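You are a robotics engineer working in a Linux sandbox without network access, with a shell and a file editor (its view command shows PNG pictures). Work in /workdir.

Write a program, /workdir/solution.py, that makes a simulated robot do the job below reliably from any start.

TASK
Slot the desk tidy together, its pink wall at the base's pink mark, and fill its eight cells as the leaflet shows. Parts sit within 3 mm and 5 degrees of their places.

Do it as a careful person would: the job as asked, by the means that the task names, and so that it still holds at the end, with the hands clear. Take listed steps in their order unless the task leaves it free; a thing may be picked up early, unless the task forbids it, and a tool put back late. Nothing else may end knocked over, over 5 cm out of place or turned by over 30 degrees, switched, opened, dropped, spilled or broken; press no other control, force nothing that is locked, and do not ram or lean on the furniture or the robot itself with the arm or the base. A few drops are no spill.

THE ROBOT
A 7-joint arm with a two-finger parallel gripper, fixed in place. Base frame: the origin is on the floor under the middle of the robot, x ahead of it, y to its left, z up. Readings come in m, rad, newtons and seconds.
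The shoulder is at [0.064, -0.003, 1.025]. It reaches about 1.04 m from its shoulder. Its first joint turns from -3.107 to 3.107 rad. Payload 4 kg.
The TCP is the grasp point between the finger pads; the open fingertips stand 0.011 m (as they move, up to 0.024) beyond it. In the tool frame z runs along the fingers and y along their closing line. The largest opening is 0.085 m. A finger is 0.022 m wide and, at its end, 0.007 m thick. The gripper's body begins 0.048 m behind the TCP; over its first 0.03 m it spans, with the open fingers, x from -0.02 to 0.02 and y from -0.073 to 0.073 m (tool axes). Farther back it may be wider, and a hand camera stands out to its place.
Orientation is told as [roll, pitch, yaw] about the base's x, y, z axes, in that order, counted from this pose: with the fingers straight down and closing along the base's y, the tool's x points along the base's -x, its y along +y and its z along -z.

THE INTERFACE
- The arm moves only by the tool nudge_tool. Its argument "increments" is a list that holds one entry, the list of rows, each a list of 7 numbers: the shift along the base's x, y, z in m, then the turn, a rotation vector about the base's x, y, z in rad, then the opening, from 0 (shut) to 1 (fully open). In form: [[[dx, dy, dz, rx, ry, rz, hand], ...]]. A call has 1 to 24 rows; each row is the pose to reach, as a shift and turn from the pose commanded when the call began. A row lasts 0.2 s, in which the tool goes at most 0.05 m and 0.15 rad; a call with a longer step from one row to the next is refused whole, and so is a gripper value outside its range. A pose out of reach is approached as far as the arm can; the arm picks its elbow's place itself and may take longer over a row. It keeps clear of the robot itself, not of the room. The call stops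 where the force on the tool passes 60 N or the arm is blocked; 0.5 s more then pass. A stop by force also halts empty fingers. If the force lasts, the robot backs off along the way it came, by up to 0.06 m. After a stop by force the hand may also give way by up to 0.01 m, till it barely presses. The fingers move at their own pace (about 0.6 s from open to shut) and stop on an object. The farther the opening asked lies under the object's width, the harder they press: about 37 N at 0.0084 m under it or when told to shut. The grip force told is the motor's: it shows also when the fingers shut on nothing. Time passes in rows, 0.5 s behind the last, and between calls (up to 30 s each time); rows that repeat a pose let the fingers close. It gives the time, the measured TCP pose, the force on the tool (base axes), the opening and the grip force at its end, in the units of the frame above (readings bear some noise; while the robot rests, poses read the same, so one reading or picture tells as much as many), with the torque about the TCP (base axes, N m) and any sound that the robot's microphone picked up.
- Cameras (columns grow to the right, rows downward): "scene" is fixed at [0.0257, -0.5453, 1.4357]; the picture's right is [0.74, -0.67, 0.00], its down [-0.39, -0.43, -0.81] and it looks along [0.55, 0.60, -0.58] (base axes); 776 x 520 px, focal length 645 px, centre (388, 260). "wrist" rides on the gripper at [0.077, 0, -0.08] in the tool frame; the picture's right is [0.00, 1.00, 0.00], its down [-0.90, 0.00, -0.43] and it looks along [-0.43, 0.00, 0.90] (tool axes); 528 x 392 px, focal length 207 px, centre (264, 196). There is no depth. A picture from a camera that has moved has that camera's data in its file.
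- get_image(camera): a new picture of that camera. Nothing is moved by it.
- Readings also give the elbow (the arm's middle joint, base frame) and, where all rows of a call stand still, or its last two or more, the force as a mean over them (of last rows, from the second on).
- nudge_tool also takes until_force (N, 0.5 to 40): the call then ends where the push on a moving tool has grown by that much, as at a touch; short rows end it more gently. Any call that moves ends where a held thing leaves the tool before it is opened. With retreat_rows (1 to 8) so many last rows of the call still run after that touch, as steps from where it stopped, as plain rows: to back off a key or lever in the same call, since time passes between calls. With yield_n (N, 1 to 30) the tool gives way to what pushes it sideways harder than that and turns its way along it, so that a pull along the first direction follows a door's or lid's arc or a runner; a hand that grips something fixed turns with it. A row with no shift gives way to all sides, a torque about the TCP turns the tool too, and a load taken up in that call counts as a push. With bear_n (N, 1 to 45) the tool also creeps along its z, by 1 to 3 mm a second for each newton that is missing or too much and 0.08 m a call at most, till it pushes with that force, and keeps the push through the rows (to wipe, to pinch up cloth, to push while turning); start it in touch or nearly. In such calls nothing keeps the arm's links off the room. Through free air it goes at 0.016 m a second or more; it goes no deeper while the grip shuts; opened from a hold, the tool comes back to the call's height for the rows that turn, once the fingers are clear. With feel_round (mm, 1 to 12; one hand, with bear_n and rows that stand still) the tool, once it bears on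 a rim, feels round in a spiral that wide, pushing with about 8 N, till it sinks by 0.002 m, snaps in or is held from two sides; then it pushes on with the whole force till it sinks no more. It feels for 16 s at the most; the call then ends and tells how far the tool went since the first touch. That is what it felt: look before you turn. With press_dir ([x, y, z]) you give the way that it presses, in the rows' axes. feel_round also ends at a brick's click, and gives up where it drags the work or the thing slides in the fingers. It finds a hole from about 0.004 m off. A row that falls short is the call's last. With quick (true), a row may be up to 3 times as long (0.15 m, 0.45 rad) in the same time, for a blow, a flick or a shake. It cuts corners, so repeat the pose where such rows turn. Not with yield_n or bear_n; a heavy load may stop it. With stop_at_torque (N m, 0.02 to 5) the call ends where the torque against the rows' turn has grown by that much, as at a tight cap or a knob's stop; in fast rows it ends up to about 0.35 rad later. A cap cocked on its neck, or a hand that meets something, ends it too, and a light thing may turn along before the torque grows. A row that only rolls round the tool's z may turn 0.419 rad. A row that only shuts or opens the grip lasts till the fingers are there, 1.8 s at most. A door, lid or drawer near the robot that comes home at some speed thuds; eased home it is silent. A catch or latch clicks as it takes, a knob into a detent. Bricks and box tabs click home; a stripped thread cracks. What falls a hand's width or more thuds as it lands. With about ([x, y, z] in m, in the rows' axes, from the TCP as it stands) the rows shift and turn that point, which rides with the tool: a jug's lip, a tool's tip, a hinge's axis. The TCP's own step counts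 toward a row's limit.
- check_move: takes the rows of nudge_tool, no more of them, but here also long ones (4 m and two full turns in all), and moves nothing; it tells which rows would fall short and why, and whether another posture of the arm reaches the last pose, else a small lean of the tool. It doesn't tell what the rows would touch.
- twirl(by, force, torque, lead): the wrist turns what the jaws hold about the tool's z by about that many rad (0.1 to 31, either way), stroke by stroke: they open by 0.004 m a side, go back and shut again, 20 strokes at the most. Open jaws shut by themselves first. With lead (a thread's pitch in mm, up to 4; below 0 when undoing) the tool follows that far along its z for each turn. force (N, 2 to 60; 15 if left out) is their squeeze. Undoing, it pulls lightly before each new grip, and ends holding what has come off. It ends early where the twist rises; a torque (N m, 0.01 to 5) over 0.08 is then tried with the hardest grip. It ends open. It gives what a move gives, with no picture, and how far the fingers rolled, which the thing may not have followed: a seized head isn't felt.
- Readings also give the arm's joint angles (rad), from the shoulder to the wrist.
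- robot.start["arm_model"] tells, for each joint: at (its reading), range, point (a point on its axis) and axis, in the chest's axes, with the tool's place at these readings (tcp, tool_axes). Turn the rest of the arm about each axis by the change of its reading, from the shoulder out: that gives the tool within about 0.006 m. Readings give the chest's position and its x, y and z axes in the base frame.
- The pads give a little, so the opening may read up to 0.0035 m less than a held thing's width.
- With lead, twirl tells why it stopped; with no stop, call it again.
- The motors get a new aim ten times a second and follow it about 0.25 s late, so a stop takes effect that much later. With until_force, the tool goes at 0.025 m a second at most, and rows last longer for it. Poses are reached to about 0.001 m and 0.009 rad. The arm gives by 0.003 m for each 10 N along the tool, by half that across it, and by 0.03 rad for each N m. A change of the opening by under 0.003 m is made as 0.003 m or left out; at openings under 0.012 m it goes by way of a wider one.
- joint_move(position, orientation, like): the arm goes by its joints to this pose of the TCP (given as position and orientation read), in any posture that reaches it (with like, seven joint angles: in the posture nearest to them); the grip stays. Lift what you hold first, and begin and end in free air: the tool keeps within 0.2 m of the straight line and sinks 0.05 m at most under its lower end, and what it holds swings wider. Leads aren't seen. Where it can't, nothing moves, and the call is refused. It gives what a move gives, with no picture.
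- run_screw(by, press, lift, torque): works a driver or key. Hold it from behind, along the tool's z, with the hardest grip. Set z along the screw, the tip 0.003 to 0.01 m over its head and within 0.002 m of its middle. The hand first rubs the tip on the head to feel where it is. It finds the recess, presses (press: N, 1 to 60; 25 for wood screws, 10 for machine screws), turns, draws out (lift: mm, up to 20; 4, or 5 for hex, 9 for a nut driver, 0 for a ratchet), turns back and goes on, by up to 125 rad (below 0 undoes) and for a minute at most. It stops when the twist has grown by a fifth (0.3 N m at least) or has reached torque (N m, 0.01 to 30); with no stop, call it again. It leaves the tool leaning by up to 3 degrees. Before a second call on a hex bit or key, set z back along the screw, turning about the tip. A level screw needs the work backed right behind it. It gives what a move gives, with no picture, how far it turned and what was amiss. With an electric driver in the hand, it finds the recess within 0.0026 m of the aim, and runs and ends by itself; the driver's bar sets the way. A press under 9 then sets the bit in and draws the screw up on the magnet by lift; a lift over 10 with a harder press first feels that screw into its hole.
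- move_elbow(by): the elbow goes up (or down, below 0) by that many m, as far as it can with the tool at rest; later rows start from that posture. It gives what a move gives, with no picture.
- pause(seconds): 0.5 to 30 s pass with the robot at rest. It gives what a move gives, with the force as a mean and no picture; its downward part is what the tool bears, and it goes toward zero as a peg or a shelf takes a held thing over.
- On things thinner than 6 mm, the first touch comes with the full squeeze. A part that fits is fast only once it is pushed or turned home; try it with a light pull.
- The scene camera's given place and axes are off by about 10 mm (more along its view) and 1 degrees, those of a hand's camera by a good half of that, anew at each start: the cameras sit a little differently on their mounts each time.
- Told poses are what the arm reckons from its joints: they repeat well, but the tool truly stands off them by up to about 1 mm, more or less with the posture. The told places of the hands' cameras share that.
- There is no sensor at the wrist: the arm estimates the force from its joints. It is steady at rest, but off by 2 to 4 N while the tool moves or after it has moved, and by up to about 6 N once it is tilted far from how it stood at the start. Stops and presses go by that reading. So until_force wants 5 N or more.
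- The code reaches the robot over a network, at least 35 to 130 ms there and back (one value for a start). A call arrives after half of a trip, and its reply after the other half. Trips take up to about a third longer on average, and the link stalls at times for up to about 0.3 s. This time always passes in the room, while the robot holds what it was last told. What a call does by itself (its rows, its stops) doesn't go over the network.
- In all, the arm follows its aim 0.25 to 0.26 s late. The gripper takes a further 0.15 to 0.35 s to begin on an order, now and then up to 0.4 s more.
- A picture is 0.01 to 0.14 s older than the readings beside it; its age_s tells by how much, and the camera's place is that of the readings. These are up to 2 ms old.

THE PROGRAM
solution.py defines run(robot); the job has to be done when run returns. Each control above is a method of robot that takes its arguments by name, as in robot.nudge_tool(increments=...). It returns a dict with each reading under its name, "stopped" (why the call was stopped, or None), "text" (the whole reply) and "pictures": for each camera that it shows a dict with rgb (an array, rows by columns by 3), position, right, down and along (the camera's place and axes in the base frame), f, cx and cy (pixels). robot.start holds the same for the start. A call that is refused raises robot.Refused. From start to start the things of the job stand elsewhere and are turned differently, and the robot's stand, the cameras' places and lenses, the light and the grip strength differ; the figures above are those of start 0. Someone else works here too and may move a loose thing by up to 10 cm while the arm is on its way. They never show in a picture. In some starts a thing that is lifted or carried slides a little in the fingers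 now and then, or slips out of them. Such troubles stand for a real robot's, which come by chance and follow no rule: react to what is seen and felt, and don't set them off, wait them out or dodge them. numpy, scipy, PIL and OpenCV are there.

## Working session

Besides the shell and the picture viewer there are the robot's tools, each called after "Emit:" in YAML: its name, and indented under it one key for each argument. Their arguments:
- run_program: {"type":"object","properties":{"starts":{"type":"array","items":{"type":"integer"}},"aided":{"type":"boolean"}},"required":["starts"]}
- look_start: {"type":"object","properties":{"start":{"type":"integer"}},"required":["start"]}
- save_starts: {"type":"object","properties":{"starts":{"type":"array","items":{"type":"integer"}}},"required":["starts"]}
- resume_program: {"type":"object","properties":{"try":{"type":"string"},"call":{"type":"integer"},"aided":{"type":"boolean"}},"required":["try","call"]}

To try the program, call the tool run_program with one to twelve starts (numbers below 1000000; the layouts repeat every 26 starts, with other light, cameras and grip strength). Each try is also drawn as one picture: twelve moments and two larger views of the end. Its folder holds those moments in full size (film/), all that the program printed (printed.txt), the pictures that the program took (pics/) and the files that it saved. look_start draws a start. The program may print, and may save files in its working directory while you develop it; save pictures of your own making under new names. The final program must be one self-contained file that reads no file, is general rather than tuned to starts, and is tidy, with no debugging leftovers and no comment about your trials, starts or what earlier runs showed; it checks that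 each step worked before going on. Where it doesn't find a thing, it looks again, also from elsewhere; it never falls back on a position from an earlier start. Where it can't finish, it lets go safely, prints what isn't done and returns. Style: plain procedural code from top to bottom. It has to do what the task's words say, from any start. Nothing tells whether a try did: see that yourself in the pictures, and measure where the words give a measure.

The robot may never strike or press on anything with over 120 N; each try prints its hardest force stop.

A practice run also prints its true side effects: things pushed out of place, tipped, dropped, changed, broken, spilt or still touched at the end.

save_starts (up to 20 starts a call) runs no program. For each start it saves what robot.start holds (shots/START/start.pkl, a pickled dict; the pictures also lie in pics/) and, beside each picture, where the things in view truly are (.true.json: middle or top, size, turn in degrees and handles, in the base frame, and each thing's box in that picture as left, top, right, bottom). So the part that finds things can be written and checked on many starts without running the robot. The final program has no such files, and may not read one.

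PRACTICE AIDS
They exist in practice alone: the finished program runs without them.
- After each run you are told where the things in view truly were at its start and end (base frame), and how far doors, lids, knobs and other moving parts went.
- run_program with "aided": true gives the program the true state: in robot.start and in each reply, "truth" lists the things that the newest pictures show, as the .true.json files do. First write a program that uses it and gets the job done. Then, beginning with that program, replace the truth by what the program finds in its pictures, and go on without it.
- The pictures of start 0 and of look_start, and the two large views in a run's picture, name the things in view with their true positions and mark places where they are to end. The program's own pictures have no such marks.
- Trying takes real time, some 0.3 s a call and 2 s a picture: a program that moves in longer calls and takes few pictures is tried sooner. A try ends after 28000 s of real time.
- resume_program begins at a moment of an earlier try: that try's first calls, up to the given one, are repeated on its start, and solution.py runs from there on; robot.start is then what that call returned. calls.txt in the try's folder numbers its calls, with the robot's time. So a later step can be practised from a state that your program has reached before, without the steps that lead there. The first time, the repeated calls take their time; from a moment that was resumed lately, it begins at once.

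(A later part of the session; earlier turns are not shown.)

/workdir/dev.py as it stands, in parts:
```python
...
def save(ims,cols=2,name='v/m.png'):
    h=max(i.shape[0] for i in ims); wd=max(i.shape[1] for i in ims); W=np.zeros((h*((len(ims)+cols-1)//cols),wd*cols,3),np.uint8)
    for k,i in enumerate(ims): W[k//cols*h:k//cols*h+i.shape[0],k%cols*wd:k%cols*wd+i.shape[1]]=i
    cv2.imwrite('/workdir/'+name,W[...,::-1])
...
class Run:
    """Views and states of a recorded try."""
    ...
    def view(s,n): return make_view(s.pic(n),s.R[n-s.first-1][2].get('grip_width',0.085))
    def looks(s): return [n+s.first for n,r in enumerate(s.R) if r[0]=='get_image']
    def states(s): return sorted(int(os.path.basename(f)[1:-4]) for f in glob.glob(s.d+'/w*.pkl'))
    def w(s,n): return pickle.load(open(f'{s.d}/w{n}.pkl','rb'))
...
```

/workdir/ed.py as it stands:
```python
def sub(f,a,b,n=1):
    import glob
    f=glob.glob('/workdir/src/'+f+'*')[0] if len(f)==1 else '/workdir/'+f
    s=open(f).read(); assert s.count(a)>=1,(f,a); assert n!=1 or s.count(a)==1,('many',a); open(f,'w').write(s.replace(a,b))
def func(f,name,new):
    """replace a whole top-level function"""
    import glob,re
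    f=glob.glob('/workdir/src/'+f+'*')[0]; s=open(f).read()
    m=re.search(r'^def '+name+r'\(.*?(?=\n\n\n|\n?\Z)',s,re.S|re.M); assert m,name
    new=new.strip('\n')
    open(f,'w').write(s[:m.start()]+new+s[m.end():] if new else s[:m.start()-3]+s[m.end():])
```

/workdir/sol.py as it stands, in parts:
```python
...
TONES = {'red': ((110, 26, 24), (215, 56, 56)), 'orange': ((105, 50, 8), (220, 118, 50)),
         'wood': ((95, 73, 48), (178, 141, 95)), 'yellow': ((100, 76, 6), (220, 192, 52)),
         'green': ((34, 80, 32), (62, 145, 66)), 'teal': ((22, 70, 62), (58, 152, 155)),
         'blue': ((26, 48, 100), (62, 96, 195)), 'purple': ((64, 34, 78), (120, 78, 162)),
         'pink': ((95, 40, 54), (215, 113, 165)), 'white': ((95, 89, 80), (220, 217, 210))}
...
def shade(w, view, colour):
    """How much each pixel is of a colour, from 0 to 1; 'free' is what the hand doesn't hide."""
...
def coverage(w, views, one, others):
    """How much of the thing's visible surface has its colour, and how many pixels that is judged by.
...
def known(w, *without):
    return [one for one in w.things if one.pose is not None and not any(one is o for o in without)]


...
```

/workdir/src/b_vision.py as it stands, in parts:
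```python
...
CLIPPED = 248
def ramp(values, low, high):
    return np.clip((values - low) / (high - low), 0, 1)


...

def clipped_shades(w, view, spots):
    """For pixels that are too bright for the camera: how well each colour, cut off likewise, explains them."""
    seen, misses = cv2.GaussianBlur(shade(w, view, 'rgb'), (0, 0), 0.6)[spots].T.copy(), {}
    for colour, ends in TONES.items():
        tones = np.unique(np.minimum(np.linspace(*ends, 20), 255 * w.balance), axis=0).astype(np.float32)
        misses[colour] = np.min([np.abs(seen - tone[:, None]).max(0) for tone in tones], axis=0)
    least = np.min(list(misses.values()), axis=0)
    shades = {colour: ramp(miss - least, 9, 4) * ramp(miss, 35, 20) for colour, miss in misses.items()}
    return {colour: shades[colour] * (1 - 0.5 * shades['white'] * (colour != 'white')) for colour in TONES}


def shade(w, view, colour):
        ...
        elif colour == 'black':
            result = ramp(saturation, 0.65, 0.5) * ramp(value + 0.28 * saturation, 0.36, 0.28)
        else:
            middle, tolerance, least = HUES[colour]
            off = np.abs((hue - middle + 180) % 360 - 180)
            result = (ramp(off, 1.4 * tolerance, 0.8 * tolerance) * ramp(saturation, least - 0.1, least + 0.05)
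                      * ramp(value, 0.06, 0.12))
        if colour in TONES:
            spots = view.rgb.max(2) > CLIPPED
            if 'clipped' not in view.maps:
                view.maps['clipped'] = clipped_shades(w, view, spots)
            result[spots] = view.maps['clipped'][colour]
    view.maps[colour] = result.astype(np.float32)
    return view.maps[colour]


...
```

```bash
cd /workdir && for s in 797 752; do echo ==== $s; awk '/slipped out/{f=1} /== ADVANCE green/{f=0} f' runs/051_start$s/log.txt | grep -v "tidy \|misfit\|refind\|search\|hunt\|held 0.[2-9]\|inspect\|drive True" | cut -c1-190; done
```

```text
==== 797
 148    SETBACK the cross wall 3 slipped out of the fingers
 148 RECOVER
 151 == ADVANCE cross wall 3 t 289.9 cpu 53
 151  SURVEY cross wall 3
 161   located cross wall 3 [ 662.3 -149.6  782.9] err[ 0.3 -0.6 -0.1] tilt 51.5/51 yaw 1.1/-90.0
 161 == ADVANCE cross wall 3 t 308.0 cpu 64
 161  pick cross wall 3 at [ 659.6 -225.   746.9] grip [24.  0. 57.] lean 0 spin 0 open 0.026 seat handtilt 0
 164   loose cross wall 3 0.83 [ 0.4 -0.5  0.1  0.  -0.1 -0.2] err[-0.1 -0.5  1.5] tilt 0.0/0 yaw -0.1/-90.0
 166   loose cross wall 3 0.86 [ 0.1  0.3  0.1 -0.  -0.   0. ] err[ 0.  -0.2  1.7] tilt 0.1/0 yaw -0.0/-90.0
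 168  grip True 0.0061 38.3
 174    STOP stopped in row 1: the force on the tool changed by as much as was asked; the commanded pose now lies on the row's line, as far along as the tool got
 174   drive False touch 9 miss [ 7.8  0.2 15. ] [ 0.1  1.6 -0.2] F [ 0.6 -0.6  1.2] w 0.0061
 174   SETBACK the arm stopped short
 174 RECOVER
 177  ASIDE
 180    STOP stopped in row 17: the force on the tool changed by as much as was asked; the commanded pose now lies on the row's line, as far along as the tool got
 180   drive False touch 7 miss [-1.  -0.2 32.4] [-0.1  0.1 -0. ] F [0.5 0.  1.3] w 0.0061
 181 == ADVANCE cross wall 3 t 361.9 cpu 66
 181  SURVEY cross wall 3
 191   located cross wall 3 [589.3 329.3 780.2] err[ 0.3 -0.7  1.2] tilt 0.2/0 yaw -0.0/-90.0
 191 == ADVANCE cross wall 3 t 379.2 cpu 71
 191  pick cross wall 3 at [589.3 329.3 746.7] grip [ 5.5  0.  60. ] lean 0 spin 0 open 0.026 seat handtilt 0
 194   loose cross wall 3 0.83 [-0.   0.1  0.   0.1 -0.1 -0. ] err[ 0.2 -0.7  1.2] tilt 0.0/0 yaw -0.0/-90.0
 196   loose cross wall 3 0.73 [-0.2  0.1  0.2  0.  -0.   0.1] err[ 0.1 -0.6  1.4] tilt 0.1/0 yaw 0.0/-90.0
 198  grip True 0.0061 39.4
 208  insert 15.9
 214 == ADVANCE cross wall 4 t 421.0 cpu 73
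 214  pick cross wall 4 at [ 659.6 -175.2  747.5] grip [48.9  0.  79.1] lean 14 spin 0 open 0.026 ('carry', [626.0, 330.0, 746.0], 0) handtilt 14
 217   loose cross wall 4 0.53 [-4.3 -3.   0.1  0.1  0.1 -1. ] err[-4.6 -1.2  1.1] tilt 0.0/4 yaw -1.0/-90.0
 219   loose cross wall 4 0.63 [2.  2.3 0.2 2.3 0.2 0.7] err[-2.5 -0.4  1.2] tilt 2.4/4 yaw -0.3/-90.0
 221  grip True 0.0061 39.0
 227   STOP stopped in row 22: the force on the tool changed by as much as was asked; the commanded pose now lies on the row's line, as far along as the tool got
 227  drive False touch 7 miss [0.3 0.9 7.8] [-0.  -0.1  0.1] F [ 0.4 -1.2  1.4] w 0.0061
 228 == ADVANCE cross wall 4 t 455.6 cpu 77
 228  pick cross wall 4 at [626.  330.  746.1] grip [ 5.5  0.  60. ] lean 0 spin 0 open 0.026 seat handtilt 0
 231   loose cross wall 4 0.84 [ 0.8  1.3  0.1 -0.  -0.   0. ] err[-0.2 -0.6  0.7] tilt 0.0/0 yaw 0.0/-90.0
 233   loose cross wall 4 0.76 [ 0.  -0.2  0.2  0.  -0.  -0.1] err[-0.2 -0.8  0.9] tilt 0.0/0 yaw -0.1/-90.0
 235  grip True 0.0061 38.8
 245  insert 18.9
 251 == ADVANCE cross wall 5 t 489.0 cpu 79
 251  SETBACK there is no room to take the cross wall 5
 251 RECOVER
 254 == ADVANCE cross wall 5 t 494.6 cpu 80
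 254  SURVEY cross wall 5
 264   located cross wall 5 [ 664.7 -150.3  768.3] err[-0.3 -0.3  3.3] tilt 86.0/90 yaw 11.7/-177.0
 264 == ADVANCE cross wall 5 t 511.8 cpu 86
 264  pick cross wall 5 at [ 657.9 -117.6  766. ] grip [-54.9   0.   49.1] lean 14 spin -2 open 0.038 ('carry', [486.0, -174.0, 746.0], 0) handtilt 36
 267   loose cross wall 5 0.83 [ 0.1 -1.5 -0.4 -0.9 -1.2  2.1] err[-1.  -0.1  2.2] tilt 85.1/90 yaw 10.6/-177.0
 267   LOWCOVER orange box 0.39 328
 267   LOWCOVER teal stick 0.48 362
 269   loose cross wall 5 0.72 [ 0.1  0.6  0.3  4.8  0.9 -1.6] err[-0.3 -0.3  0.1] tilt 89.9/90 yaw 11.4/-177.0
 269   LOWCOVER orange box 0.38 403
 270   STOP stopped in row 2: the force on the tool changed by as much as was asked; the commanded pose now lies on the row's line, as far along as the tool got
 270  drive False touch 9 miss [ 0.4 -8.1 11.5] [-0.3  0.4  0. ] F [-0.1 -0.8  0.3] w 0.0387
 271  SETBACK the fingers did not get hold of the cross wall 5
 271 RECOVER
 274 == ADVANCE cross wall 5 t 535.1 cpu 89
 274  SURVEY cross wall 5
 284   located cross wall 5 [ 664.5 -150.5  765.9] err[-0.5 -0.5  0.9] tilt 90.0/90 yaw 11.6/-177.0
 284 == ADVANCE cross wall 5 t 553.0 cpu 95
 284  pick cross wall 5 at [ 657.8 -117.7  765.9] grip [-55.9   0.   52.9] lean 14 spin -2 open 0.033 ('carry', [486.0, -174.0, 746.0], 0) handtilt 40
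 287   loose cross wall 5 0.62 [ 0.2 -0.5 -1.4 -0.2  0.   0. ] err[-0.5  0.9  0.5] tilt 89.8/90 yaw 11.6/-177.0
 287   LOWCOVER orange box 0.34 304
 289   loose cross wall 5 0.78 [-0.2 -0.   1.4  0.3 -0.  -0.1] err[-0.4 -0.5  0.2] tilt 90.2/90 yaw 11.6/-177.0
 289   LOWCOVER orange box 0.31 304
 290   STOP stopped in row 3: the force on the tool changed by as much as was asked; the commanded pose now lies on the row's line, as far along as the tool got
 290  drive False touch 9 miss [-0.  -6.   8.3] [-0.7  0.2  0. ] F [-1.7 -0.1  2.7] w 0.0336
 291  SETBACK the fingers did not get hold of the cross wall 5
 291 RECOVER
 294 == ADVANCE cross wall 5 t 577.3 cpu 98
 294  SURVEY cross wall 5
 304   located cross wall 5 [ 664.5 -150.6  766.1] err[-0.5 -0.6  1.1] tilt 90.0/90 yaw 11.5/-178.0
 304 == ADVANCE cross wall 5 t 595.2 cpu 104
 304  pick cross wall 5 at [ 657.8 -117.8  766.1] grip [-55.9   0.   52.9] lean 14 spin -3 open 0.033 ('carry', [486.0, -174.0, 746.0], 0) handtilt 40
 307   loose cross wall 5 0.62 [ 0.1 -0.6 -1.5 -0.1  0.2  0.1] err[-0.7  0.9  0.6] tilt 89.8/90 yaw 11.7/-178.0
 309   loose cross wall 5 0.76 [ 0.2 -0.3  1.7  0.2 -0.3 -0. ] err[-0.2 -0.7  0.2] tilt 90.0/90 yaw 11.4/-178.0
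 310   STOP stopped in row 2: the force on the tool changed by as much as was asked; the commanded pose now lies on the row's line, as far along as the tool got
 310  drive False touch 9 miss [ 0.6 -5.9  8.6] [-0.  -0.1 -0.2] F [-1.1 -0.3  2. ] w 0.0333
 311  SETBACK the fingers did not get hold of the cross wall 5
 311 RECOVER
 314 == ADVANCE cross wall 5 t 618.2 cpu 106
 314  SURVEY cross wall 5
 324   located cross wall 5 [ 664.7 -150.7  766.5] err[-0.3 -0.7  1.5] tilt 90.1/90 yaw 11.5/-177.0
 324 == ADVANCE cross wall 5 t 636.0 cpu 113
 324  pick cross wall 5 at [ 658.  -117.9  766.5] grip [-54.9  -0.   49.1] lean 14 spin -182 open 0.038 ('carry', [486.0, -174.0, 746.0], 0) handtilt 40
 328   loose cross wall 5 0.63 [ 1.5 -0.4 -0.1 -0.2 -0.5  0.1] err[ 0.8 -0.3  1.2] tilt 89.9/90 yaw 11.1/-177.0
 330   loose cross wall 5 0.57 [-0.3 -1.4 -1.3  0.   1.5 -0.3] err[ 1.1  1.1 -0.2] tilt 89.9/90 yaw 12.6/-177.0
 331   STOP stopped in row 2: the force on the tool changed by as much as was asked; the commanded pose now lies on the row's line, as far along as the tool got
 331  drive False touch 9 miss [ 0.1 -8.8 11.2] [-0.1 -0.1 -0.4] F [-1.3 -0.5  0.7] w 0.0387
 332  SETBACK the fingers did not get hold of the cross wall 5
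 332 RECOVER
 335 == ADVANCE cross wall 5 t 669.9 cpu 115
 335  SURVEY cross wall 5
 345   located cross wall 5 [ 665.2 -148.2  766.5] err[ 0.2 -0.2  1.5] tilt 90.0/90 yaw 8.3/-155.0
 345 == ADVANCE cross wall 5 t 687.9 cpu 122
 345  pick cross wall 5 at [ 660.4 -115.1  766.6] grip [-55.9   0.   52.9] lean 14 spin -6 open 0.033 ('carry', [486.0, -174.0, 746.0], 0) handtilt 40
 348   loose cross wall 5 0.63 [-0.  -0.7 -1.3 -0.2  0.1 -0.1] err[0.1 1.1 0.9] tilt 89.8/90 yaw 8.4/-155.0
 350   loose cross wall 5 0.73 [ 0.1 -0.4  1.1  0.2 -0.2 -0. ] err[ 0.2 -0.   0.4] tilt 90.0/90 yaw 8.1/-155.0
 350   LOWCOVER orange box 0.33 306
 354  grip False 0.0102 39.7
 356  grip True 0.0061 39.0
 361   STOP stopped in row 21: the force on the tool changed by as much as was asked; the commanded pose now lies on the row's line, as far along as the tool got
 361  drive False touch 7 miss [-0.  -0.2 10.6] [-0.1  0.2 -0. ] F [-0.7 -1.4  1. ] w 0.0061
 362 == ADVANCE cross wall 5 t 732.2 cpu 124
 362  pick cross wall 5 at [ 486.  -174.   746.1] grip [ 5.5  0.  60. ] lean 10 spin -90 open 0.026 seat handtilt 10
 365   loose cross wall 5 0.83 [-0.1 -0.2  0.1  0.  -0.  -0. ] err[-0.2  0.1  0.7] tilt 0.0/0 yaw -90.0/-180.0
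 367   loose cross wall 5 0.86 [-0.2  0.3  0.1 -0.  -0.1  0. ] err[0.1 0.4 0.8] tilt 0.1/0 yaw -90.0/-180.0
 369  grip True 0.0061 38.9
 379  insert 18.8
==== 752
 102    SETBACK the cross wall 1 slipped out of the fingers
 102 RECOVER
 105 == ADVANCE cross wall 1 t 218.6 cpu 40
 105  SURVEY cross wall 1
 115   located cross wall 1 [712.3  11.8 757.9] err[ 0.3 -0.2 -0.1] tilt 106.1/106 yaw -1.0/90.0
 115 == ADVANCE cross wall 1 t 236.3 cpu 54
 115  pick cross wall 1 at [709.4 -75.5 746.8] grip [ 5.5  0.  60. ] lean 0 spin 0 open 0.026 seat handtilt 0
 118   loose cross wall 1 0.74 [ 0.3 -0.  -0.1  0.1 -0.   0. ] err[-0.3 -0.6  1.2] tilt 0.0/0 yaw -0.1/-90.0
 118   LOWCOVER cross wall 5 0.25 2653
 118   LOWCOVER blue box 0.43 2144
 120   loose cross wall 1 0.76 [-0.   0.1 -0.2  0.  -0.   0. ] err[-0.3 -0.5  1. ] tilt 0.0/0 yaw -0.1/-90.0
 120   LOWCOVER cross wall 4 0.38 6420
 120   LOWCOVER cross wall 5 0.2 2991
 120   LOWCOVER blue box 0.48 1098
 120   SETBACK the cross wall 5 is not where it was
 120 RECOVER
 123 == ADVANCE cross wall 1 t 263.6 cpu 57
 123  SURVEY cross wall 5
 133   located cross wall 5 [ 709.4 -225.1  779.9] err[-0.6 -0.1  0.9] tilt 0.0/0 yaw -0.1/-90.0
 133 == ADVANCE cross wall 1 t 282.1 cpu 77
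 133  pick cross wall 1 at [709.7 -75.4 746.5] grip [ 5.5  0.  60. ] lean 0 spin 0 open 0.026 seat handtilt 0
 136   loose cross wall 1 0.81 [ 0.2 -0.1 -0.1 -0.   0.   0.1] err[-0.2 -0.5  0.9] tilt 0.0/0 yaw 0.0/-90.0
 136   LOWCOVER cross wall 5 0.35 2724
 138   loose cross wall 1 0.85 [-0.4  0.3 -0.1  0.  -0.  -0.1] err[-0.5 -0.3  0.8] tilt 0.0/0 yaw -0.1/-90.0
 138   LOWCOVER cross wall 5 0.3 2992
 140  grip True 0.006 23.3
 150  insert 17.1
 156 == ADVANCE cross wall 2 t 339.2 cpu 80
 156  pick cross wall 2 at [ 709.3 -125.4  746.4] grip [ 5.5  0.  60. ] lean 0 spin 0 open 0.026 seat handtilt 0
 159   loose cross wall 2 0.78 [ 0.3  0.1 -0.   0.1  0.1 -0.2] err[-0.5 -0.3  0.9] tilt 0.0/0 yaw -0.1/-90.0
 161   loose cross wall 2 0.68 [-0.1  0.  -0.1  0.   0.   0. ] err[-0.5 -0.3  0.8] tilt 0.0/0 yaw -0.1/-90.0
 161   LOWCOVER cross wall 5 0.49 4064
 163  grip True 0.006 23.1
 173  insert 17.0
 179 == ADVANCE cross wall 3 t 377.8 cpu 82
 179  pick cross wall 3 at [ 709.5 -175.2  746.7] grip [ 5.5  0.  60. ] lean 0 spin 0 open 0.026 seat handtilt 0
 182   loose cross wall 3 0.82 [ 0.3 -0.  -0.   0.1  0.  -0.1] err[-0.1 -0.3  1.1] tilt 0.0/0 yaw -0.1/-90.0
 184   loose cross wall 3 0.85 [-0.3 -0.  -0.2  0.   0.   0. ] err[-0.5 -0.3  1. ] tilt 0.1/0 yaw -0.0/-90.0
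 186  grip True 0.006 22.5
 196  insert 16.7
 202 == ADVANCE cross wall 4 t 414.9 cpu 84
 202  pick cross wall 4 at [ 709.4 -225.1  746.4] grip [ 5.5  0.  60. ] lean 10 spin 0 open 0.026 seat handtilt 10
 205   loose cross wall 4 0.82 [ 0.5  0.1  0.   0.  -0.   0. ] err[-0.1 -0.   1. ] tilt 0.0/0 yaw -0.1/-90.0
 207   loose cross wall 4 0.86 [ 0.1 -0.3  0.1  0.  -0.  -0. ] err[-0.  -0.3  1. ] tilt 0.0/0 yaw -0.1/-90.0
 209  grip True 0.006 23.6
 219  insert 19.2
 225 == ADVANCE cross wall 5 t 452.7 cpu 86
 225  SETBACK there is no room to take the cross wall 5
 225 RECOVER
 228 == ADVANCE cross wall 5 t 459.0 cpu 87
 228  SURVEY cross wall 5
 238   located cross wall 5 [712.2  12.  758.1] err[ 0.2 -1.   0.1] tilt 105.6/106 yaw -1.2/90.0
 238 == ADVANCE cross wall 5 t 476.4 cpu 92
 238  pick cross wall 5 at [711.5 -20.2 767.1] grip [ 24.  -16.5  28.9] lean 90 spin 6 open 0.076 ('carry', [717.0, -180.0, 765.0], 90) handtilt 16
 241   loose cross wall 5 0.82 [-0.9  1.3 -0.   0.9 -0.1  0.2] err[-0.6 -1.2 -0.6] tilt 104.7/106 yaw -1.2/90.0
 241   LOWCOVER black box 0.27 799
 243   loose cross wall 5 0.77 [ 0.2 -1.  -0.  -1.2 -0.1  0.1] err[-0.4 -1.2 -0.3] tilt 105.8/106 yaw -1.2/90.0
 245  grip True 0.06 23.9
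 249   STOP stopped in row 22: the force on the tool changed by as much as was asked; the commanded pose now lies on the row's line, as far along as the tool got
 249  drive False touch 7 miss [ 0.3 -0.3  7.8] [ 0.  -0.  -0.1] F [-1.2 -2.7  0.4] w 0.06
 250 == ADVANCE cross wall 5 t 514.4 cpu 96
 250  SURVEY cross wall 5
 261   located cross wall 5 [ 683.  -179.9  766.2] err[ 0.  -0.9  1.2] tilt 90.0/90 yaw 90.4/179.0
 261 == ADVANCE cross wall 5 t 535.1 cpu 101
 261  pick blue box at [ 606.4 -202.5  744.9] grip [ 0.   0.  85.2] lean 0 spin -5 open 0.056 ('carry', [598.0, -34.0, 746.0], 0) handtilt 0
 264   loose blue box 0.48 [-0.2  0.5 -0.   0.  -0.   1. ] err[-0.7  0.  -1.1] tilt 0.0/0 yaw -4.1/176.0
 266   loose blue box 0.51 [-0.2  0.   0.1  0.   0.  -0. ] err[-1.   0.1 -1. ] tilt 0.0/0 yaw -4.1/176.0
 268  grip True 0.036 23.3
 273   STOP stopped in row 10: the force on the tool changed by as much as was asked; the commanded pose now lies on the row's line, as far along as the tool got
 273  drive False touch 7 miss [-0.2 -0.3  7.2] [-0.2 -0.2 -0.1] F [-1.6 -0.2  0.6] w 0.036
 274 == ADVANCE cross wall 5 t 567.0 cpu 103
 274  pick black box at [ 600.6 -127.3  746.9] grip [ 0.   0.  63.2] lean 0 spin 28 open 0.056 ('carry', [514.0, 470.0, 746.0], 0) handtilt 0
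 277   loose black box 0.28 [ 1.  -0.3  1.2  0.  -0.   0.1] err[ 0.6 -0.1  2. ] tilt 0.0/0 yaw 28.0/-62.0
 279   loose black box 0.45 [-1.   0.2 -2.  -0.   0.   0. ] err[-0.4 -0.3  0. ] tilt 0.0/0 yaw 28.0/-62.0
 281  grip True 0.0356 23.8
 287   STOP stopped in row 10: the force on the tool changed by as much as was asked; the commanded pose now lies on the row's line, as far along as the tool got
 287  drive False touch 7 miss [0.2 0.1 7.4] [ 0.1  0.  -0. ] F [-0.4  0.5  1. ] w 0.0356
 288 == ADVANCE cross wall 5 t 597.1 cpu 106
 288  pick cross wall 5 at [ 716.5 -179.7  766.2] grip [-3.5 -0.  66. ] lean 14 spin -76 open 0.033 ('carry', [598.0, -174.0, 746.0], 0) handtilt 40
 291   loose cross wall 5 0.63 [ 0.9  0.6 -1.7  0.1  0.2  0.2] err[1.7 0.1 0.7] tilt 89.9/90 yaw 90.3/173.0
 293   loose cross wall 5 0.61 [-0.1  1.3  1.   6.6 -1.3 -0.6] err[ 0.9 -0.7  3.2] tilt 83.3/90 yaw 91.5/173.0
 297  grip False 0.0104 24.1
 299  grip True 0.0064 23.5
 304   STOP stopped in row 9: the force on the tool changed by as much as was asked; the commanded pose now lies on the row's line, as far along as the tool got
 304  drive False touch 7 miss [-0.1  0.6 13.1] [-0.1 -0.2  0.1] F [0.7 0.  0.6] w 0.0064
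 305 == ADVANCE cross wall 5 t 630.8 cpu 107
 305  pick cross wall 5 at [ 598.  -174.   746.3] grip [ 5.5  0.  60. ] lean 0 spin 90 open 0.026 seat handtilt 0
 309   loose cross wall 5 0.31 [  2.5  -1.6  -0.   -0.    0.  176.4] err[27.6 -1.6 30.8] tilt 0.0/90 yaw -93.6/41.0
 309   SETBACK the cross wall 5 is not where it was
 309 RECOVER
 312 == ADVANCE cross wall 5 t 648.1 cpu 109
 312  SURVEY cross wall 5
 322   located cross wall 5 [ 571.7 -169.9  750. ] err[-0.3  0.1  1. ] tilt 90.0/90 yaw 87.4/41.0
 322 == ADVANCE cross wall 5 t 665.8 cpu 118
 322  pick cross wall 5 at [ 605.2 -171.5  750. ] grip [-44.  -19.6  20.7] lean 90 spin -86 open 0.06 ('carry', [716.0, -230.0, 765.0], 90) handtilt 0
 326   loose cross wall 5 0.79 [ 0.7  0.4  0.3 -0.  -0.1  0.2] err[-0.5  0.7  0.6] tilt 90.0/90 yaw 87.5/41.0
 328   loose cross wall 5 0.0 [ 0.   0.2 -0.   0.  -0.  -0.1] err[-47.5 -41.3   0.4] tilt 90.0/90 yaw 87.5/3.0
 328   SETBACK the cross wall 5 is not where it was
 328 RECOVER
 331 == ADVANCE cross wall 5 t 692.7 cpu 122
 331  SURVEY cross wall 5
 341   located cross wall 5 [ 621.6 -126.2  750.2] err[-0.4 -0.2  1.2] tilt 89.8/90 yaw 91.7/-72.0
 341 == ADVANCE cross wall 5 t 710.7 cpu 131
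 341  pick cross wall 5 at [ 655.1 -125.2  750.1] grip [-24.  -18.9  23.1] lean 90 spin -81 open 0.057 ('carry', [715.0, -230.0, 778.0], 106) handtilt 0
 345   loose cross wall 5 0.77 [ 0.5  0.3  0.3 -0.2 -0.1 -0.1] err[-0.7  0.3  0.8] tilt 90.0/90 yaw 91.7/-72.0
 347   loose cross wall 5 0.66 [ 0.7  0.7 -0.5 -0.  -0.   0.2] err[-0.3  1.1  0.1] tilt 90.0/90 yaw 91.7/-72.0
 349  grip True 0.0484 23.9
 353   STOP stopped in row 22: the force on the tool changed by as much as was asked; the commanded pose now lies on the row's line, as far along as the tool got
 353  drive False touch 7 miss [0.5 0.1 6.8] [ 0.   0.2 -0.1] F [-0.7 -0.8 -1.1] w 0.0484
 354 == ADVANCE cross wall 5 t 753.0 cpu 134
 354  SURVEY cross wall 5
 364   located cross wall 5 [ 683.3 -230.4  766.1] err[-0.7 -0.4  1.1] tilt 90.2/90 yaw 92.3/-108.0
 364 == ADVANCE cross wall 5 t 768.8 cpu 140
 364  pick cross wall 5 at [ 716.7 -229.   766.2] grip [-45.2  -0.   51.5] lean 14 spin -74 open 0.038 ('carry', [598.0, -174.0, 746.0], 0) handtilt 40
 368   loose cross wall 5 0.55 [ 2.1  0.6 -0.5  0.3 -0.4  0.1] err[-0.3  1.5  0.6] tilt 89.9/90 yaw 92.7/-108.0
 370   loose cross wall 5 0.48 [-1.6  0.3 -1.7  0.   2.2  0.1] err[1.4 1.2 0.3] tilt 89.9/90 yaw 90.5/-108.0
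 374  grip False 0.0124 23.8
 376  grip True 0.0064 23.5
 378  held 0.11 [ 0. -0.  0. -0. -0. -0.] err[-0.  -0.5 -2.7] tilt 0.2/13 yaw 89.8/-1.0
 378  SETBACK the cross wall 5 has shifted in the fingers
 378 RECOVER
 381  ASIDE
 384    STOP stopped in row 20: the force on the tool changed by as much as was asked; the commanded pose now lies on the row's line, as far along as the tool got
 384   drive False touch 7 miss [ 0.9 -0.2 17.1] [ 0.  -0.   0.1] F [ 0.3 -1.2  1.4] w 0.006
 385 == ADVANCE cross wall 5 t 821.8 cpu 143
 385  SURVEY cross wall 5
 395   located cross wall 5 [ 599.  -169.   779.9] err[-0.  -0.   0.9] tilt 0.2/0 yaw 89.1/-1.0
 395 == ADVANCE cross wall 5 t 837.4 cpu 149
 395  pick cross wall 5 at [ 599.1 -169.   746.4] grip [ 5.5  0.  60. ] lean 0 spin 89 open 0.026 seat handtilt 0
 398   loose cross wall 5 0.74 [-1.1  0.3  0.1  0.3 -0.  -0.1] err[-0.2 -1.1  1. ] tilt 0.1/0 yaw 88.9/-1.0
 400   loose cross wall 5 0.58 [ 0.3 -0.4  0.3 -0.  -0.   0.2] err[ 0.2 -0.9  1.3] tilt 0.1/0 yaw 89.1/-1.0
 402  grip True 0.006 23.1
 412  insert 17.2
```

```bash
cd /workdir && cat > k9.py <<'E'
from dev import *
ims=[]
for d,st,ns in (('runs/051_start752',115,(118,120)),('runs/051_start813',None,None),('runs/051_start728',None,None),('runs/051_start757',None,None)):
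    r=Run(d); S=r.states(); w=r.w(st or S[0]); ns=ns or [[n for n in r.looks() if n<=S[0]][-2]]
    print(d,w.balance)
    for n in ns:
        row=[]
        for clip in (255,248):
            sol.CLIPPED=clip; v=r.view(n); im=np.zeros(v.rgb.shape)
            for c in TONES: im+=shade(w,v,c)[...,None]*np.array(TONES[c][1])*(0.5 if c=='wood' else 1)
            row.append(np.clip(im,0,255).astype(np.uint8))
            print(n,clip,[(o.name,round(coverage(w,[v],o,known(w,o))[0],2).item()) for o in known(w) if not o.placed and coverage(w,[v],o,known(w,o))[1]>200])
        ims+=[v.rgb]+row
save([i[:300] for i in ims],3)
E
python k9.py
```

```text
runs/051_start752 [0.76 0.82 0.89]
118 255 [('cross wall 1', 0.97), ('cross wall 2', 0.98), ('cross wall 3', 0.66), ('cross wall 4', 0.51), ('cross wall 5', 0.25), ('blue box', 0.74), ('red pot', 0.82)]
118 248 [('cross wall 1', 0.97), ('cross wall 2', 0.98), ('cross wall 3', 0.66), ('cross wall 4', 0.51), ('cross wall 5', 0.25), ('blue box', 0.43), ('red pot', 0.82)]
120 255 [('cross wall 1', 0.97), ('cross wall 2', 0.96), ('cross wall 3', 0.6), ('cross wall 4', 0.37), ('cross wall 5', 0.2), ('blue box', 0.67), ('red pot', 0.77)]
120 248 [('cross wall 1', 0.97), ('cross wall 2', 0.96), ('cross wall 3', 0.6), ('cross wall 4', 0.38), ('cross wall 5', 0.2), ('blue box', 0.48), ('red pot', 0.77)]
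runs/051_start813 [0.9  0.91 0.9 ]
23 255 [('cross wall 1', 0.75), ('cross wall 2', 0.81), ('cross wall 3', 0.83), ('cross wall 4', 0.86), ('cross wall 5', 0.95), ('green bottle', 0.85), ('blue box', 0.85), ('black box', 0.78)]
23 248 [('cross wall 1', 0.75), ('cross wall 2', 0.81), ('cross wall 3', 0.83), ('cross wall 4', 0.86), ('cross wall 5', 0.95), ('green bottle', 0.85), ('blue box', 0.83), ('black box', 0.78)]
runs/051_start728 [1.   0.98 1.  ]
23 255 [('cross wall 1', 0.79), ('cross wall 2', 0.71), ('cross wall 3', 0.64), ('cross wall 4', 0.69), ('cross wall 5', 0.92), ('green bottle', 0.76), ('blue box', 0.82), ('black box', 0.63), ('red pot', 0.74), ('yellow pot', 0.79)]
23 248 [('cross wall 1', 0.79), ('cross wall 2', 0.71), ('cross wall 3', 0.64), ('cross wall 4', 0.69), ('cross wall 5', 0.92), ('green bottle', 0.76), ('blue box', 0.82), ('black box', 0.63), ('red pot', 0.74), ('yellow pot', 0.79)]
runs/051_start757 [0.81 0.84 0.92]
23 255 [('cross wall 1', 0.79), ('cross wall 2', 0.81), ('cross wall 3', 0.8), ('cross wall 4', 0.84), ('cross wall 5', 0.93), ('green bottle', 0.61), ('blue box', 0.8), ('black box', 0.49), ('red pot', 0.82)]
23 248 [('cross wall 1', 0.79), ('cross wall 2', 0.81), ('cross wall 3', 0.8), ('cross wall 4', 0.84), ('cross wall 5', 0.93), ('green bottle', 0.61), ('blue box', 0.8), ('black box', 0.49), ('red pot', 0.81)]
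```

View /workdir/v/m.png

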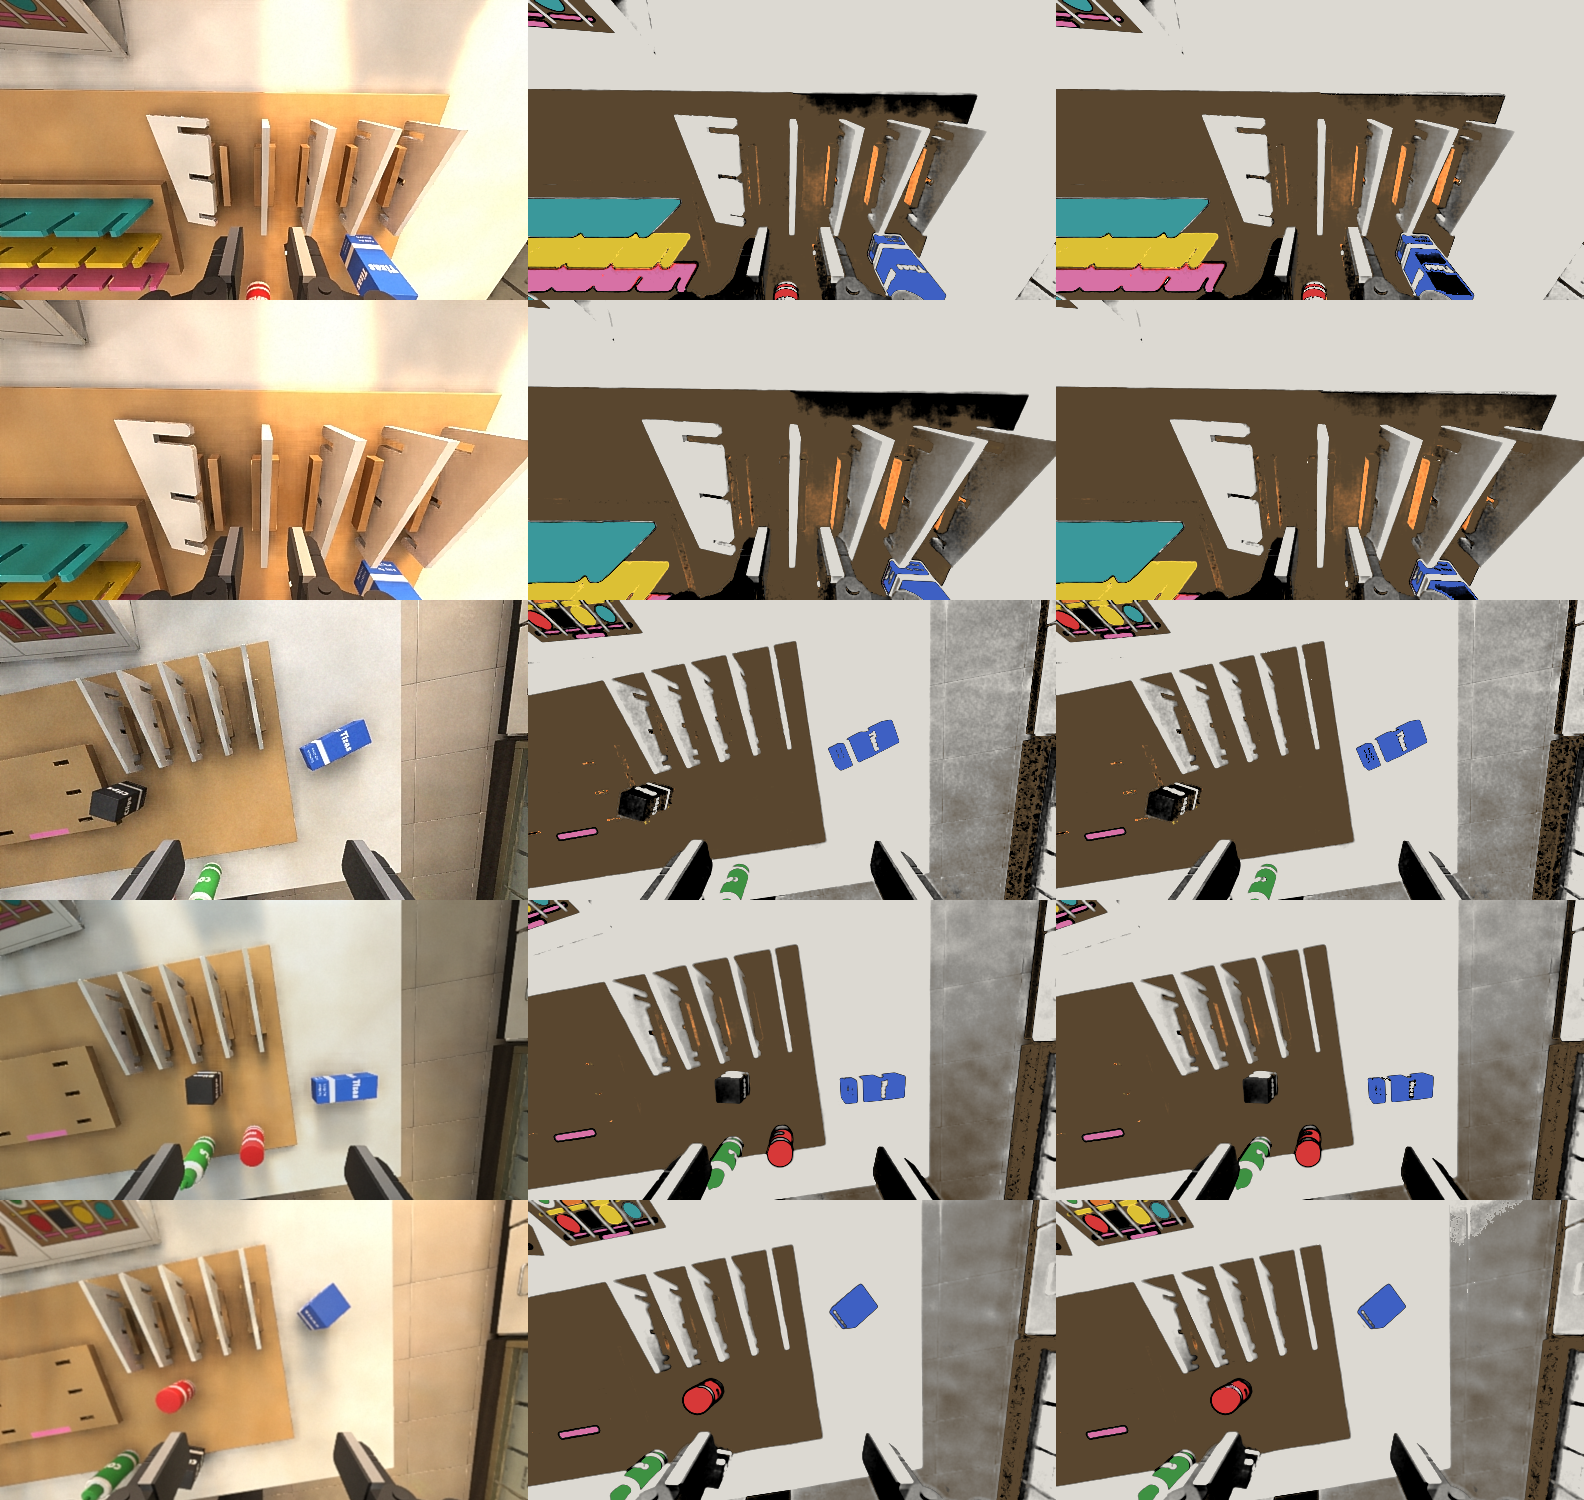

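```bash
cd /workdir && cat > k10.py <<'E'
from ed import *
func('b','clipped_shades','''def mend_clipped(w, view, colour, result):
    """Judges the pixels that are too bright for the camera by which colours would look so when cut off likewise.

    Where white would too, the others count half. Where none would, the result stays as it is.
    """
    spots = view.rgb.max(2) > CLIPPED
    if 'misses' not in view.maps:
        seen, view.maps['misses'] = cv2.GaussianBlur(shade(w, view, 'rgb'), (0, 0), 0.6)[spots].T.copy(), {}
        for name, ends in TONES.items():
            tones = np.minimum(np.linspace(*ends, 20), 255 * w.balance).astype(np.float32)
            view.maps['misses'][name] = np.min([np.abs(seen - tone[:, None]).max(0) for tone in tones], axis=0)
    least = np.min(list(view.maps['misses'].values()), axis=0)
    share, white = (ramp(view.maps['misses'][name] - least, 9, 4) for name in (colour, 'white'))
    result[spots] += ramp(least, 26, 14) * (share * (1 - 0.5 * white * (colour != 'white')) - result[spots])
''')
sub('b',"""            spots = view.rgb.max(2) > CLIPPED
            if 'clipped' not in view.maps:
                view.maps['clipped'] = clipped_shades(w, view, spots)
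            result[spots] = view.maps['clipped'][colour]
""","""            mend_clipped(w, view, colour, result)
""")
E
python k10.py; python k9.py | cut -c1-220 | head -5; python k5.py; diff -u src_v9/b_vision.py src/b_vision.py; diff -u src_v9/e_find.py src/e_find.py
```

```text
runs/051_start752 [0.76 0.82 0.89]
118 255 [('cross wall 1', 0.97), ('cross wall 2', 0.98), ('cross wall 3', 0.66), ('cross wall 4', 0.51), ('cross wall 5', 0.25), ('blue box', 0.74), ('red pot', 0.82)]
118 248 [('cross wall 1', 0.97), ('cross wall 2', 0.98), ('cross wall 3', 0.66), ('cross wall 4', 0.51), ('cross wall 5', 0.25), ('blue box', 0.74), ('red pot', 0.82)]
120 255 [('cross wall 1', 0.97), ('cross wall 2', 0.96), ('cross wall 3', 0.6), ('cross wall 4', 0.37), ('cross wall 5', 0.2), ('blue box', 0.67), ('red pot', 0.77)]
120 248 [('cross wall 1', 0.97), ('cross wall 2', 0.96), ('cross wall 3', 0.6), ('cross wall 4', 0.37), ('cross wall 5', 0.2), ('blue box', 0.67), ('red pot', 0.77)]
0.6924617788784968
[0.51 0.51 0.49]
0.7950189336275859
0.8141500619675616
0.8163420388455798
0.8140932043023655
0.8149654352318473
0.8116333406993321
[0.47 0.46 0.45]
0.8074523511840599 [635.2  109.55 760.5 ] 0.04511351514271244
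[0.64 0.11 0.75] (np.float64(316.0000000000003), np.float64(836.0000000000007))
pink wall [661.93 394.66 769.94] 5 90 0.26
yellow wall [710.37 394.94 775.92] 0 90 0.31
teal wall [760.32 394.76 782.01] 0 90 0.59
cross wall 1 [710.26 -75.33 779.35] 0 0 0.51
cross wall 2 [ 710.15 -125.75  779.89] 0 0 0.54
cross wall 3 [ 710.55 -175.76  780.01] 0 0 0.52
cross wall 4 [ 710.02 -225.51  780.25] 0 0 0.5
cross wall 5 [ 711.54 -277.01  787.11] 4 -178 0.42
green bottle [ 589.42 -144.72  802.19] 0 0 0.47
orange box [621.05 373.9  794.69] 0 6 0.55
purple tube [505.78 450.71 794.02] 0 -1 0.52
blue box [ 401.02 -279.56  758.15] 90 -110 0.58
black box [ 461.1  -224.74  778.64] 11 73 0.64
red pot [ 506.93 -148.68  780.15] 0 2 0.45
yellow pot [613.03 265.72 780.48] 0 0 0.48
teal stick [483.53 273.34 784.03] 0 0 0.47
31.740915298461914
--- src_v9/b_vision.py	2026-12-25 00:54:02.543308991 +0000
+++ src/b_vision.py	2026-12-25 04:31:36.585416443 +0000
@@ -8,6 +8,13 @@
 HUES = {'red': (1, 9, 0.55), 'orange': (22, 6.5, 0.68), 'wood': (33, 6, 0.35), 'yellow': (48, 10, 0.62),
         'green': (118, 26, 0.35), 'teal': (175, 22, 0.35), 'blue': (224, 18, 0.4), 'purple': (278, 22, 0.35),
         'pink': (336, 15, 0.3)}
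+# colour: (how it looks in the shade, and in full light)
+TONES = {'red': ((110, 26, 24), (215, 56, 56)), 'orange': ((105, 50, 8), (220, 118, 50)),
+         'wood': ((95, 73, 48), (178, 141, 95)), 'yellow': ((100, 76, 6), (220, 192, 52)),
+         'green': ((34, 80, 32), (62, 145, 66)), 'teal': ((22, 70, 62), (58, 152, 155)),
+         'blue': ((26, 48, 100), (62, 96, 195)), 'purple': ((64, 34, 78), (120, 78, 162)),
+         'pink': ((95, 40, 54), (215, 113, 165)), 'white': ((95, 89, 80), (220, 217, 210))}
+CLIPPED = 248
 
 
 def ramp(values, low, high):
@@ -58,6 +65,22 @@
     return cv2.dilate(mask, np.ones((7, 7), np.uint8))
 
 
+def mend_clipped(w, view, colour, result):
+    """Judges the pixels that are too bright for the camera by which colours would look so when cut off likewise.
+
+    Where white would too, the others count half. Where none would, the result stays as it is.
+    """
+    spots = view.rgb.max(2) > CLIPPED
+    if 'misses' not in view.maps:
+        seen, view.maps['misses'] = cv2.GaussianBlur(shade(w, view, 'rgb'), (0, 0), 0.6)[spots].T.copy(), {}
+        for name, ends in TONES.items():
+            tones = np.minimum(np.linspace(*ends, 20), 255 * w.balance).astype(np.float32)
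+            view.maps['misses'][name] = np.min([np.abs(seen - tone[:, None]).max(0) for tone in tones], axis=0)
+    least = np.min(list(view.maps['misses'].values()), axis=0)
+    share, white = (ramp(view.maps['misses'][name] - least, 9, 4) for name in (colour, 'white'))
+    result[spots] += ramp(least, 26, 14) * (share * (1 - 0.5 * white * (colour != 'white')) - result[spots])
+
+
 def shade(w, view, colour):
     """How much each pixel is of a colour, from 0 to 1; 'free' is what the hand doesn't hide."""
     if colour in view.maps:
@@ -85,6 +108,8 @@
             off = np.abs((hue - middle + 180) % 360 - 180)
             result = (ramp(off, 1.4 * tolerance, 0.8 * tolerance) * ramp(saturation, least - 0.1, least + 0.05)
                       * ramp(value, 0.06, 0.12))
+        if colour in TONES:
+            mend_clipped(w, view, colour, result)
     view.maps[colour] = result.astype(np.float32)
     return view.maps[colour]
 
@@ -236,16 +261,30 @@
     return found
 
 
-def balance_colours(w, views, base):
-    """Sets the colour gains so that the base's bare top looks as wood does under white light."""
-    spots = apply(base.pose, np.array(list(itertools.product((-0.024, 0, 0.024), (-0.04, -0.02, 0, 0.02, 0.04), [0]))))
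-    seen = []
+def colours_on(w, views, base, xs, ys):
+    """What the views show at a grid of points in the plane of the base's top."""
+    spots, seen = apply(base.pose, np.array(list(itertools.product(xs, ys, [0]))) * MM), []
     for view in views:
         pixels = project(w, view, spots)
         pixels = pixels[sample(shade(w, view, 'free'), pixels) > 0.99]
         seen.append(np.column_stack([sample(view.rgb[..., k].astype(float), pixels) for k in range(3)]))
+    return np.vstack(seen)
+
+
+def balance_colours(w, views, base):
+    """Sets the colour gains so that the base's bare top looks as wood does under white light.
+
+    If the top is too bright for the camera, only its blue counts, and shaded wood round about tells the tint.
+    """
+    top = np.median(colours_on(w, views, base, (-24, 0, 24), (-40, -20, 0, 20, 40)), axis=0)
+    around = colours_on(w, views, base, range(-100, 100, 2), range(-350, 350, 2))
+    tints = around / (around[:, 2:] + 0.01)
+    shaded = (around[:, 0] > 170) & (around[:, 0] < CLIPPED) & (np.abs(tints * WOOD[2] / WOOD - 1).max(1) < 0.2)
+    if top.max() > CLIPPED:
+        top = top[2] * (np.median(tints[shaded], axis=0) if shaded.sum() > 100 else WOOD / WOOD[2])
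+    w.balance = WOOD / top
+    for view in views:
         view.maps.clear()
-    w.balance = WOOD / np.median(np.vstack(seen), axis=0)
 
 
 # ---------------------------------------------------------------- searching the table
--- src_v9/e_find.py	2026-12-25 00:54:02.543367351 +0000
+++ src/e_find.py	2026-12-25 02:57:52.722961016 +0000
@@ -60,22 +60,24 @@
 
 
 def spot_base(w):
-    """Looks for the base from high up, from one place after another."""
+    """Looks for the base from high up, from one place after another. Its mark is told once the colours are right."""
     for x, y in ((0, 0), (0.06, -0.15), (0.06, 0.15), (-0.1, -0.3), (-0.1, 0.3)):
         views = look_from(w, [shift(x, y, 0) @ HOME])
         w.offset = w.offsets[-1]
+        w.balance = np.ones(3)
         if find_base(w, views, w.base, BASE_TOP) > 0.4:
-            w.base.pose = shift(*w.base.pose[:2, 3], BASE_TOP) @ turn('z', heading(w.base.pose[:, 0]))
-            return views
+            balance_colours(w, views, w.base)
+            if find_base(w, views, w.base, BASE_TOP) > 0.4:
+                w.base.pose = shift(*w.base.pose[:2, 3], BASE_TOP) @ turn('z', heading(w.base.pose[:, 0]))
+                return views
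     raise Setback('the base was not found')
 
 
 def get_bearings(w):
     """Finds the base, learns from it how the camera sits and sees colours, and finds all the parts."""
     swing_home(w)
-    w.mount, w.balance = MOUNT, np.ones(3)
+    w.mount = MOUNT
     views = spot_base(w)
-    balance_colours(w, views, w.base)
     for place in CLOSE_LOOKS:
         views += look_from(w, lookouts(w, w.base.pose[:, 3], [place]))
         calibrate(w, views, w.base, (12, 8, 4, 3, 2))
```

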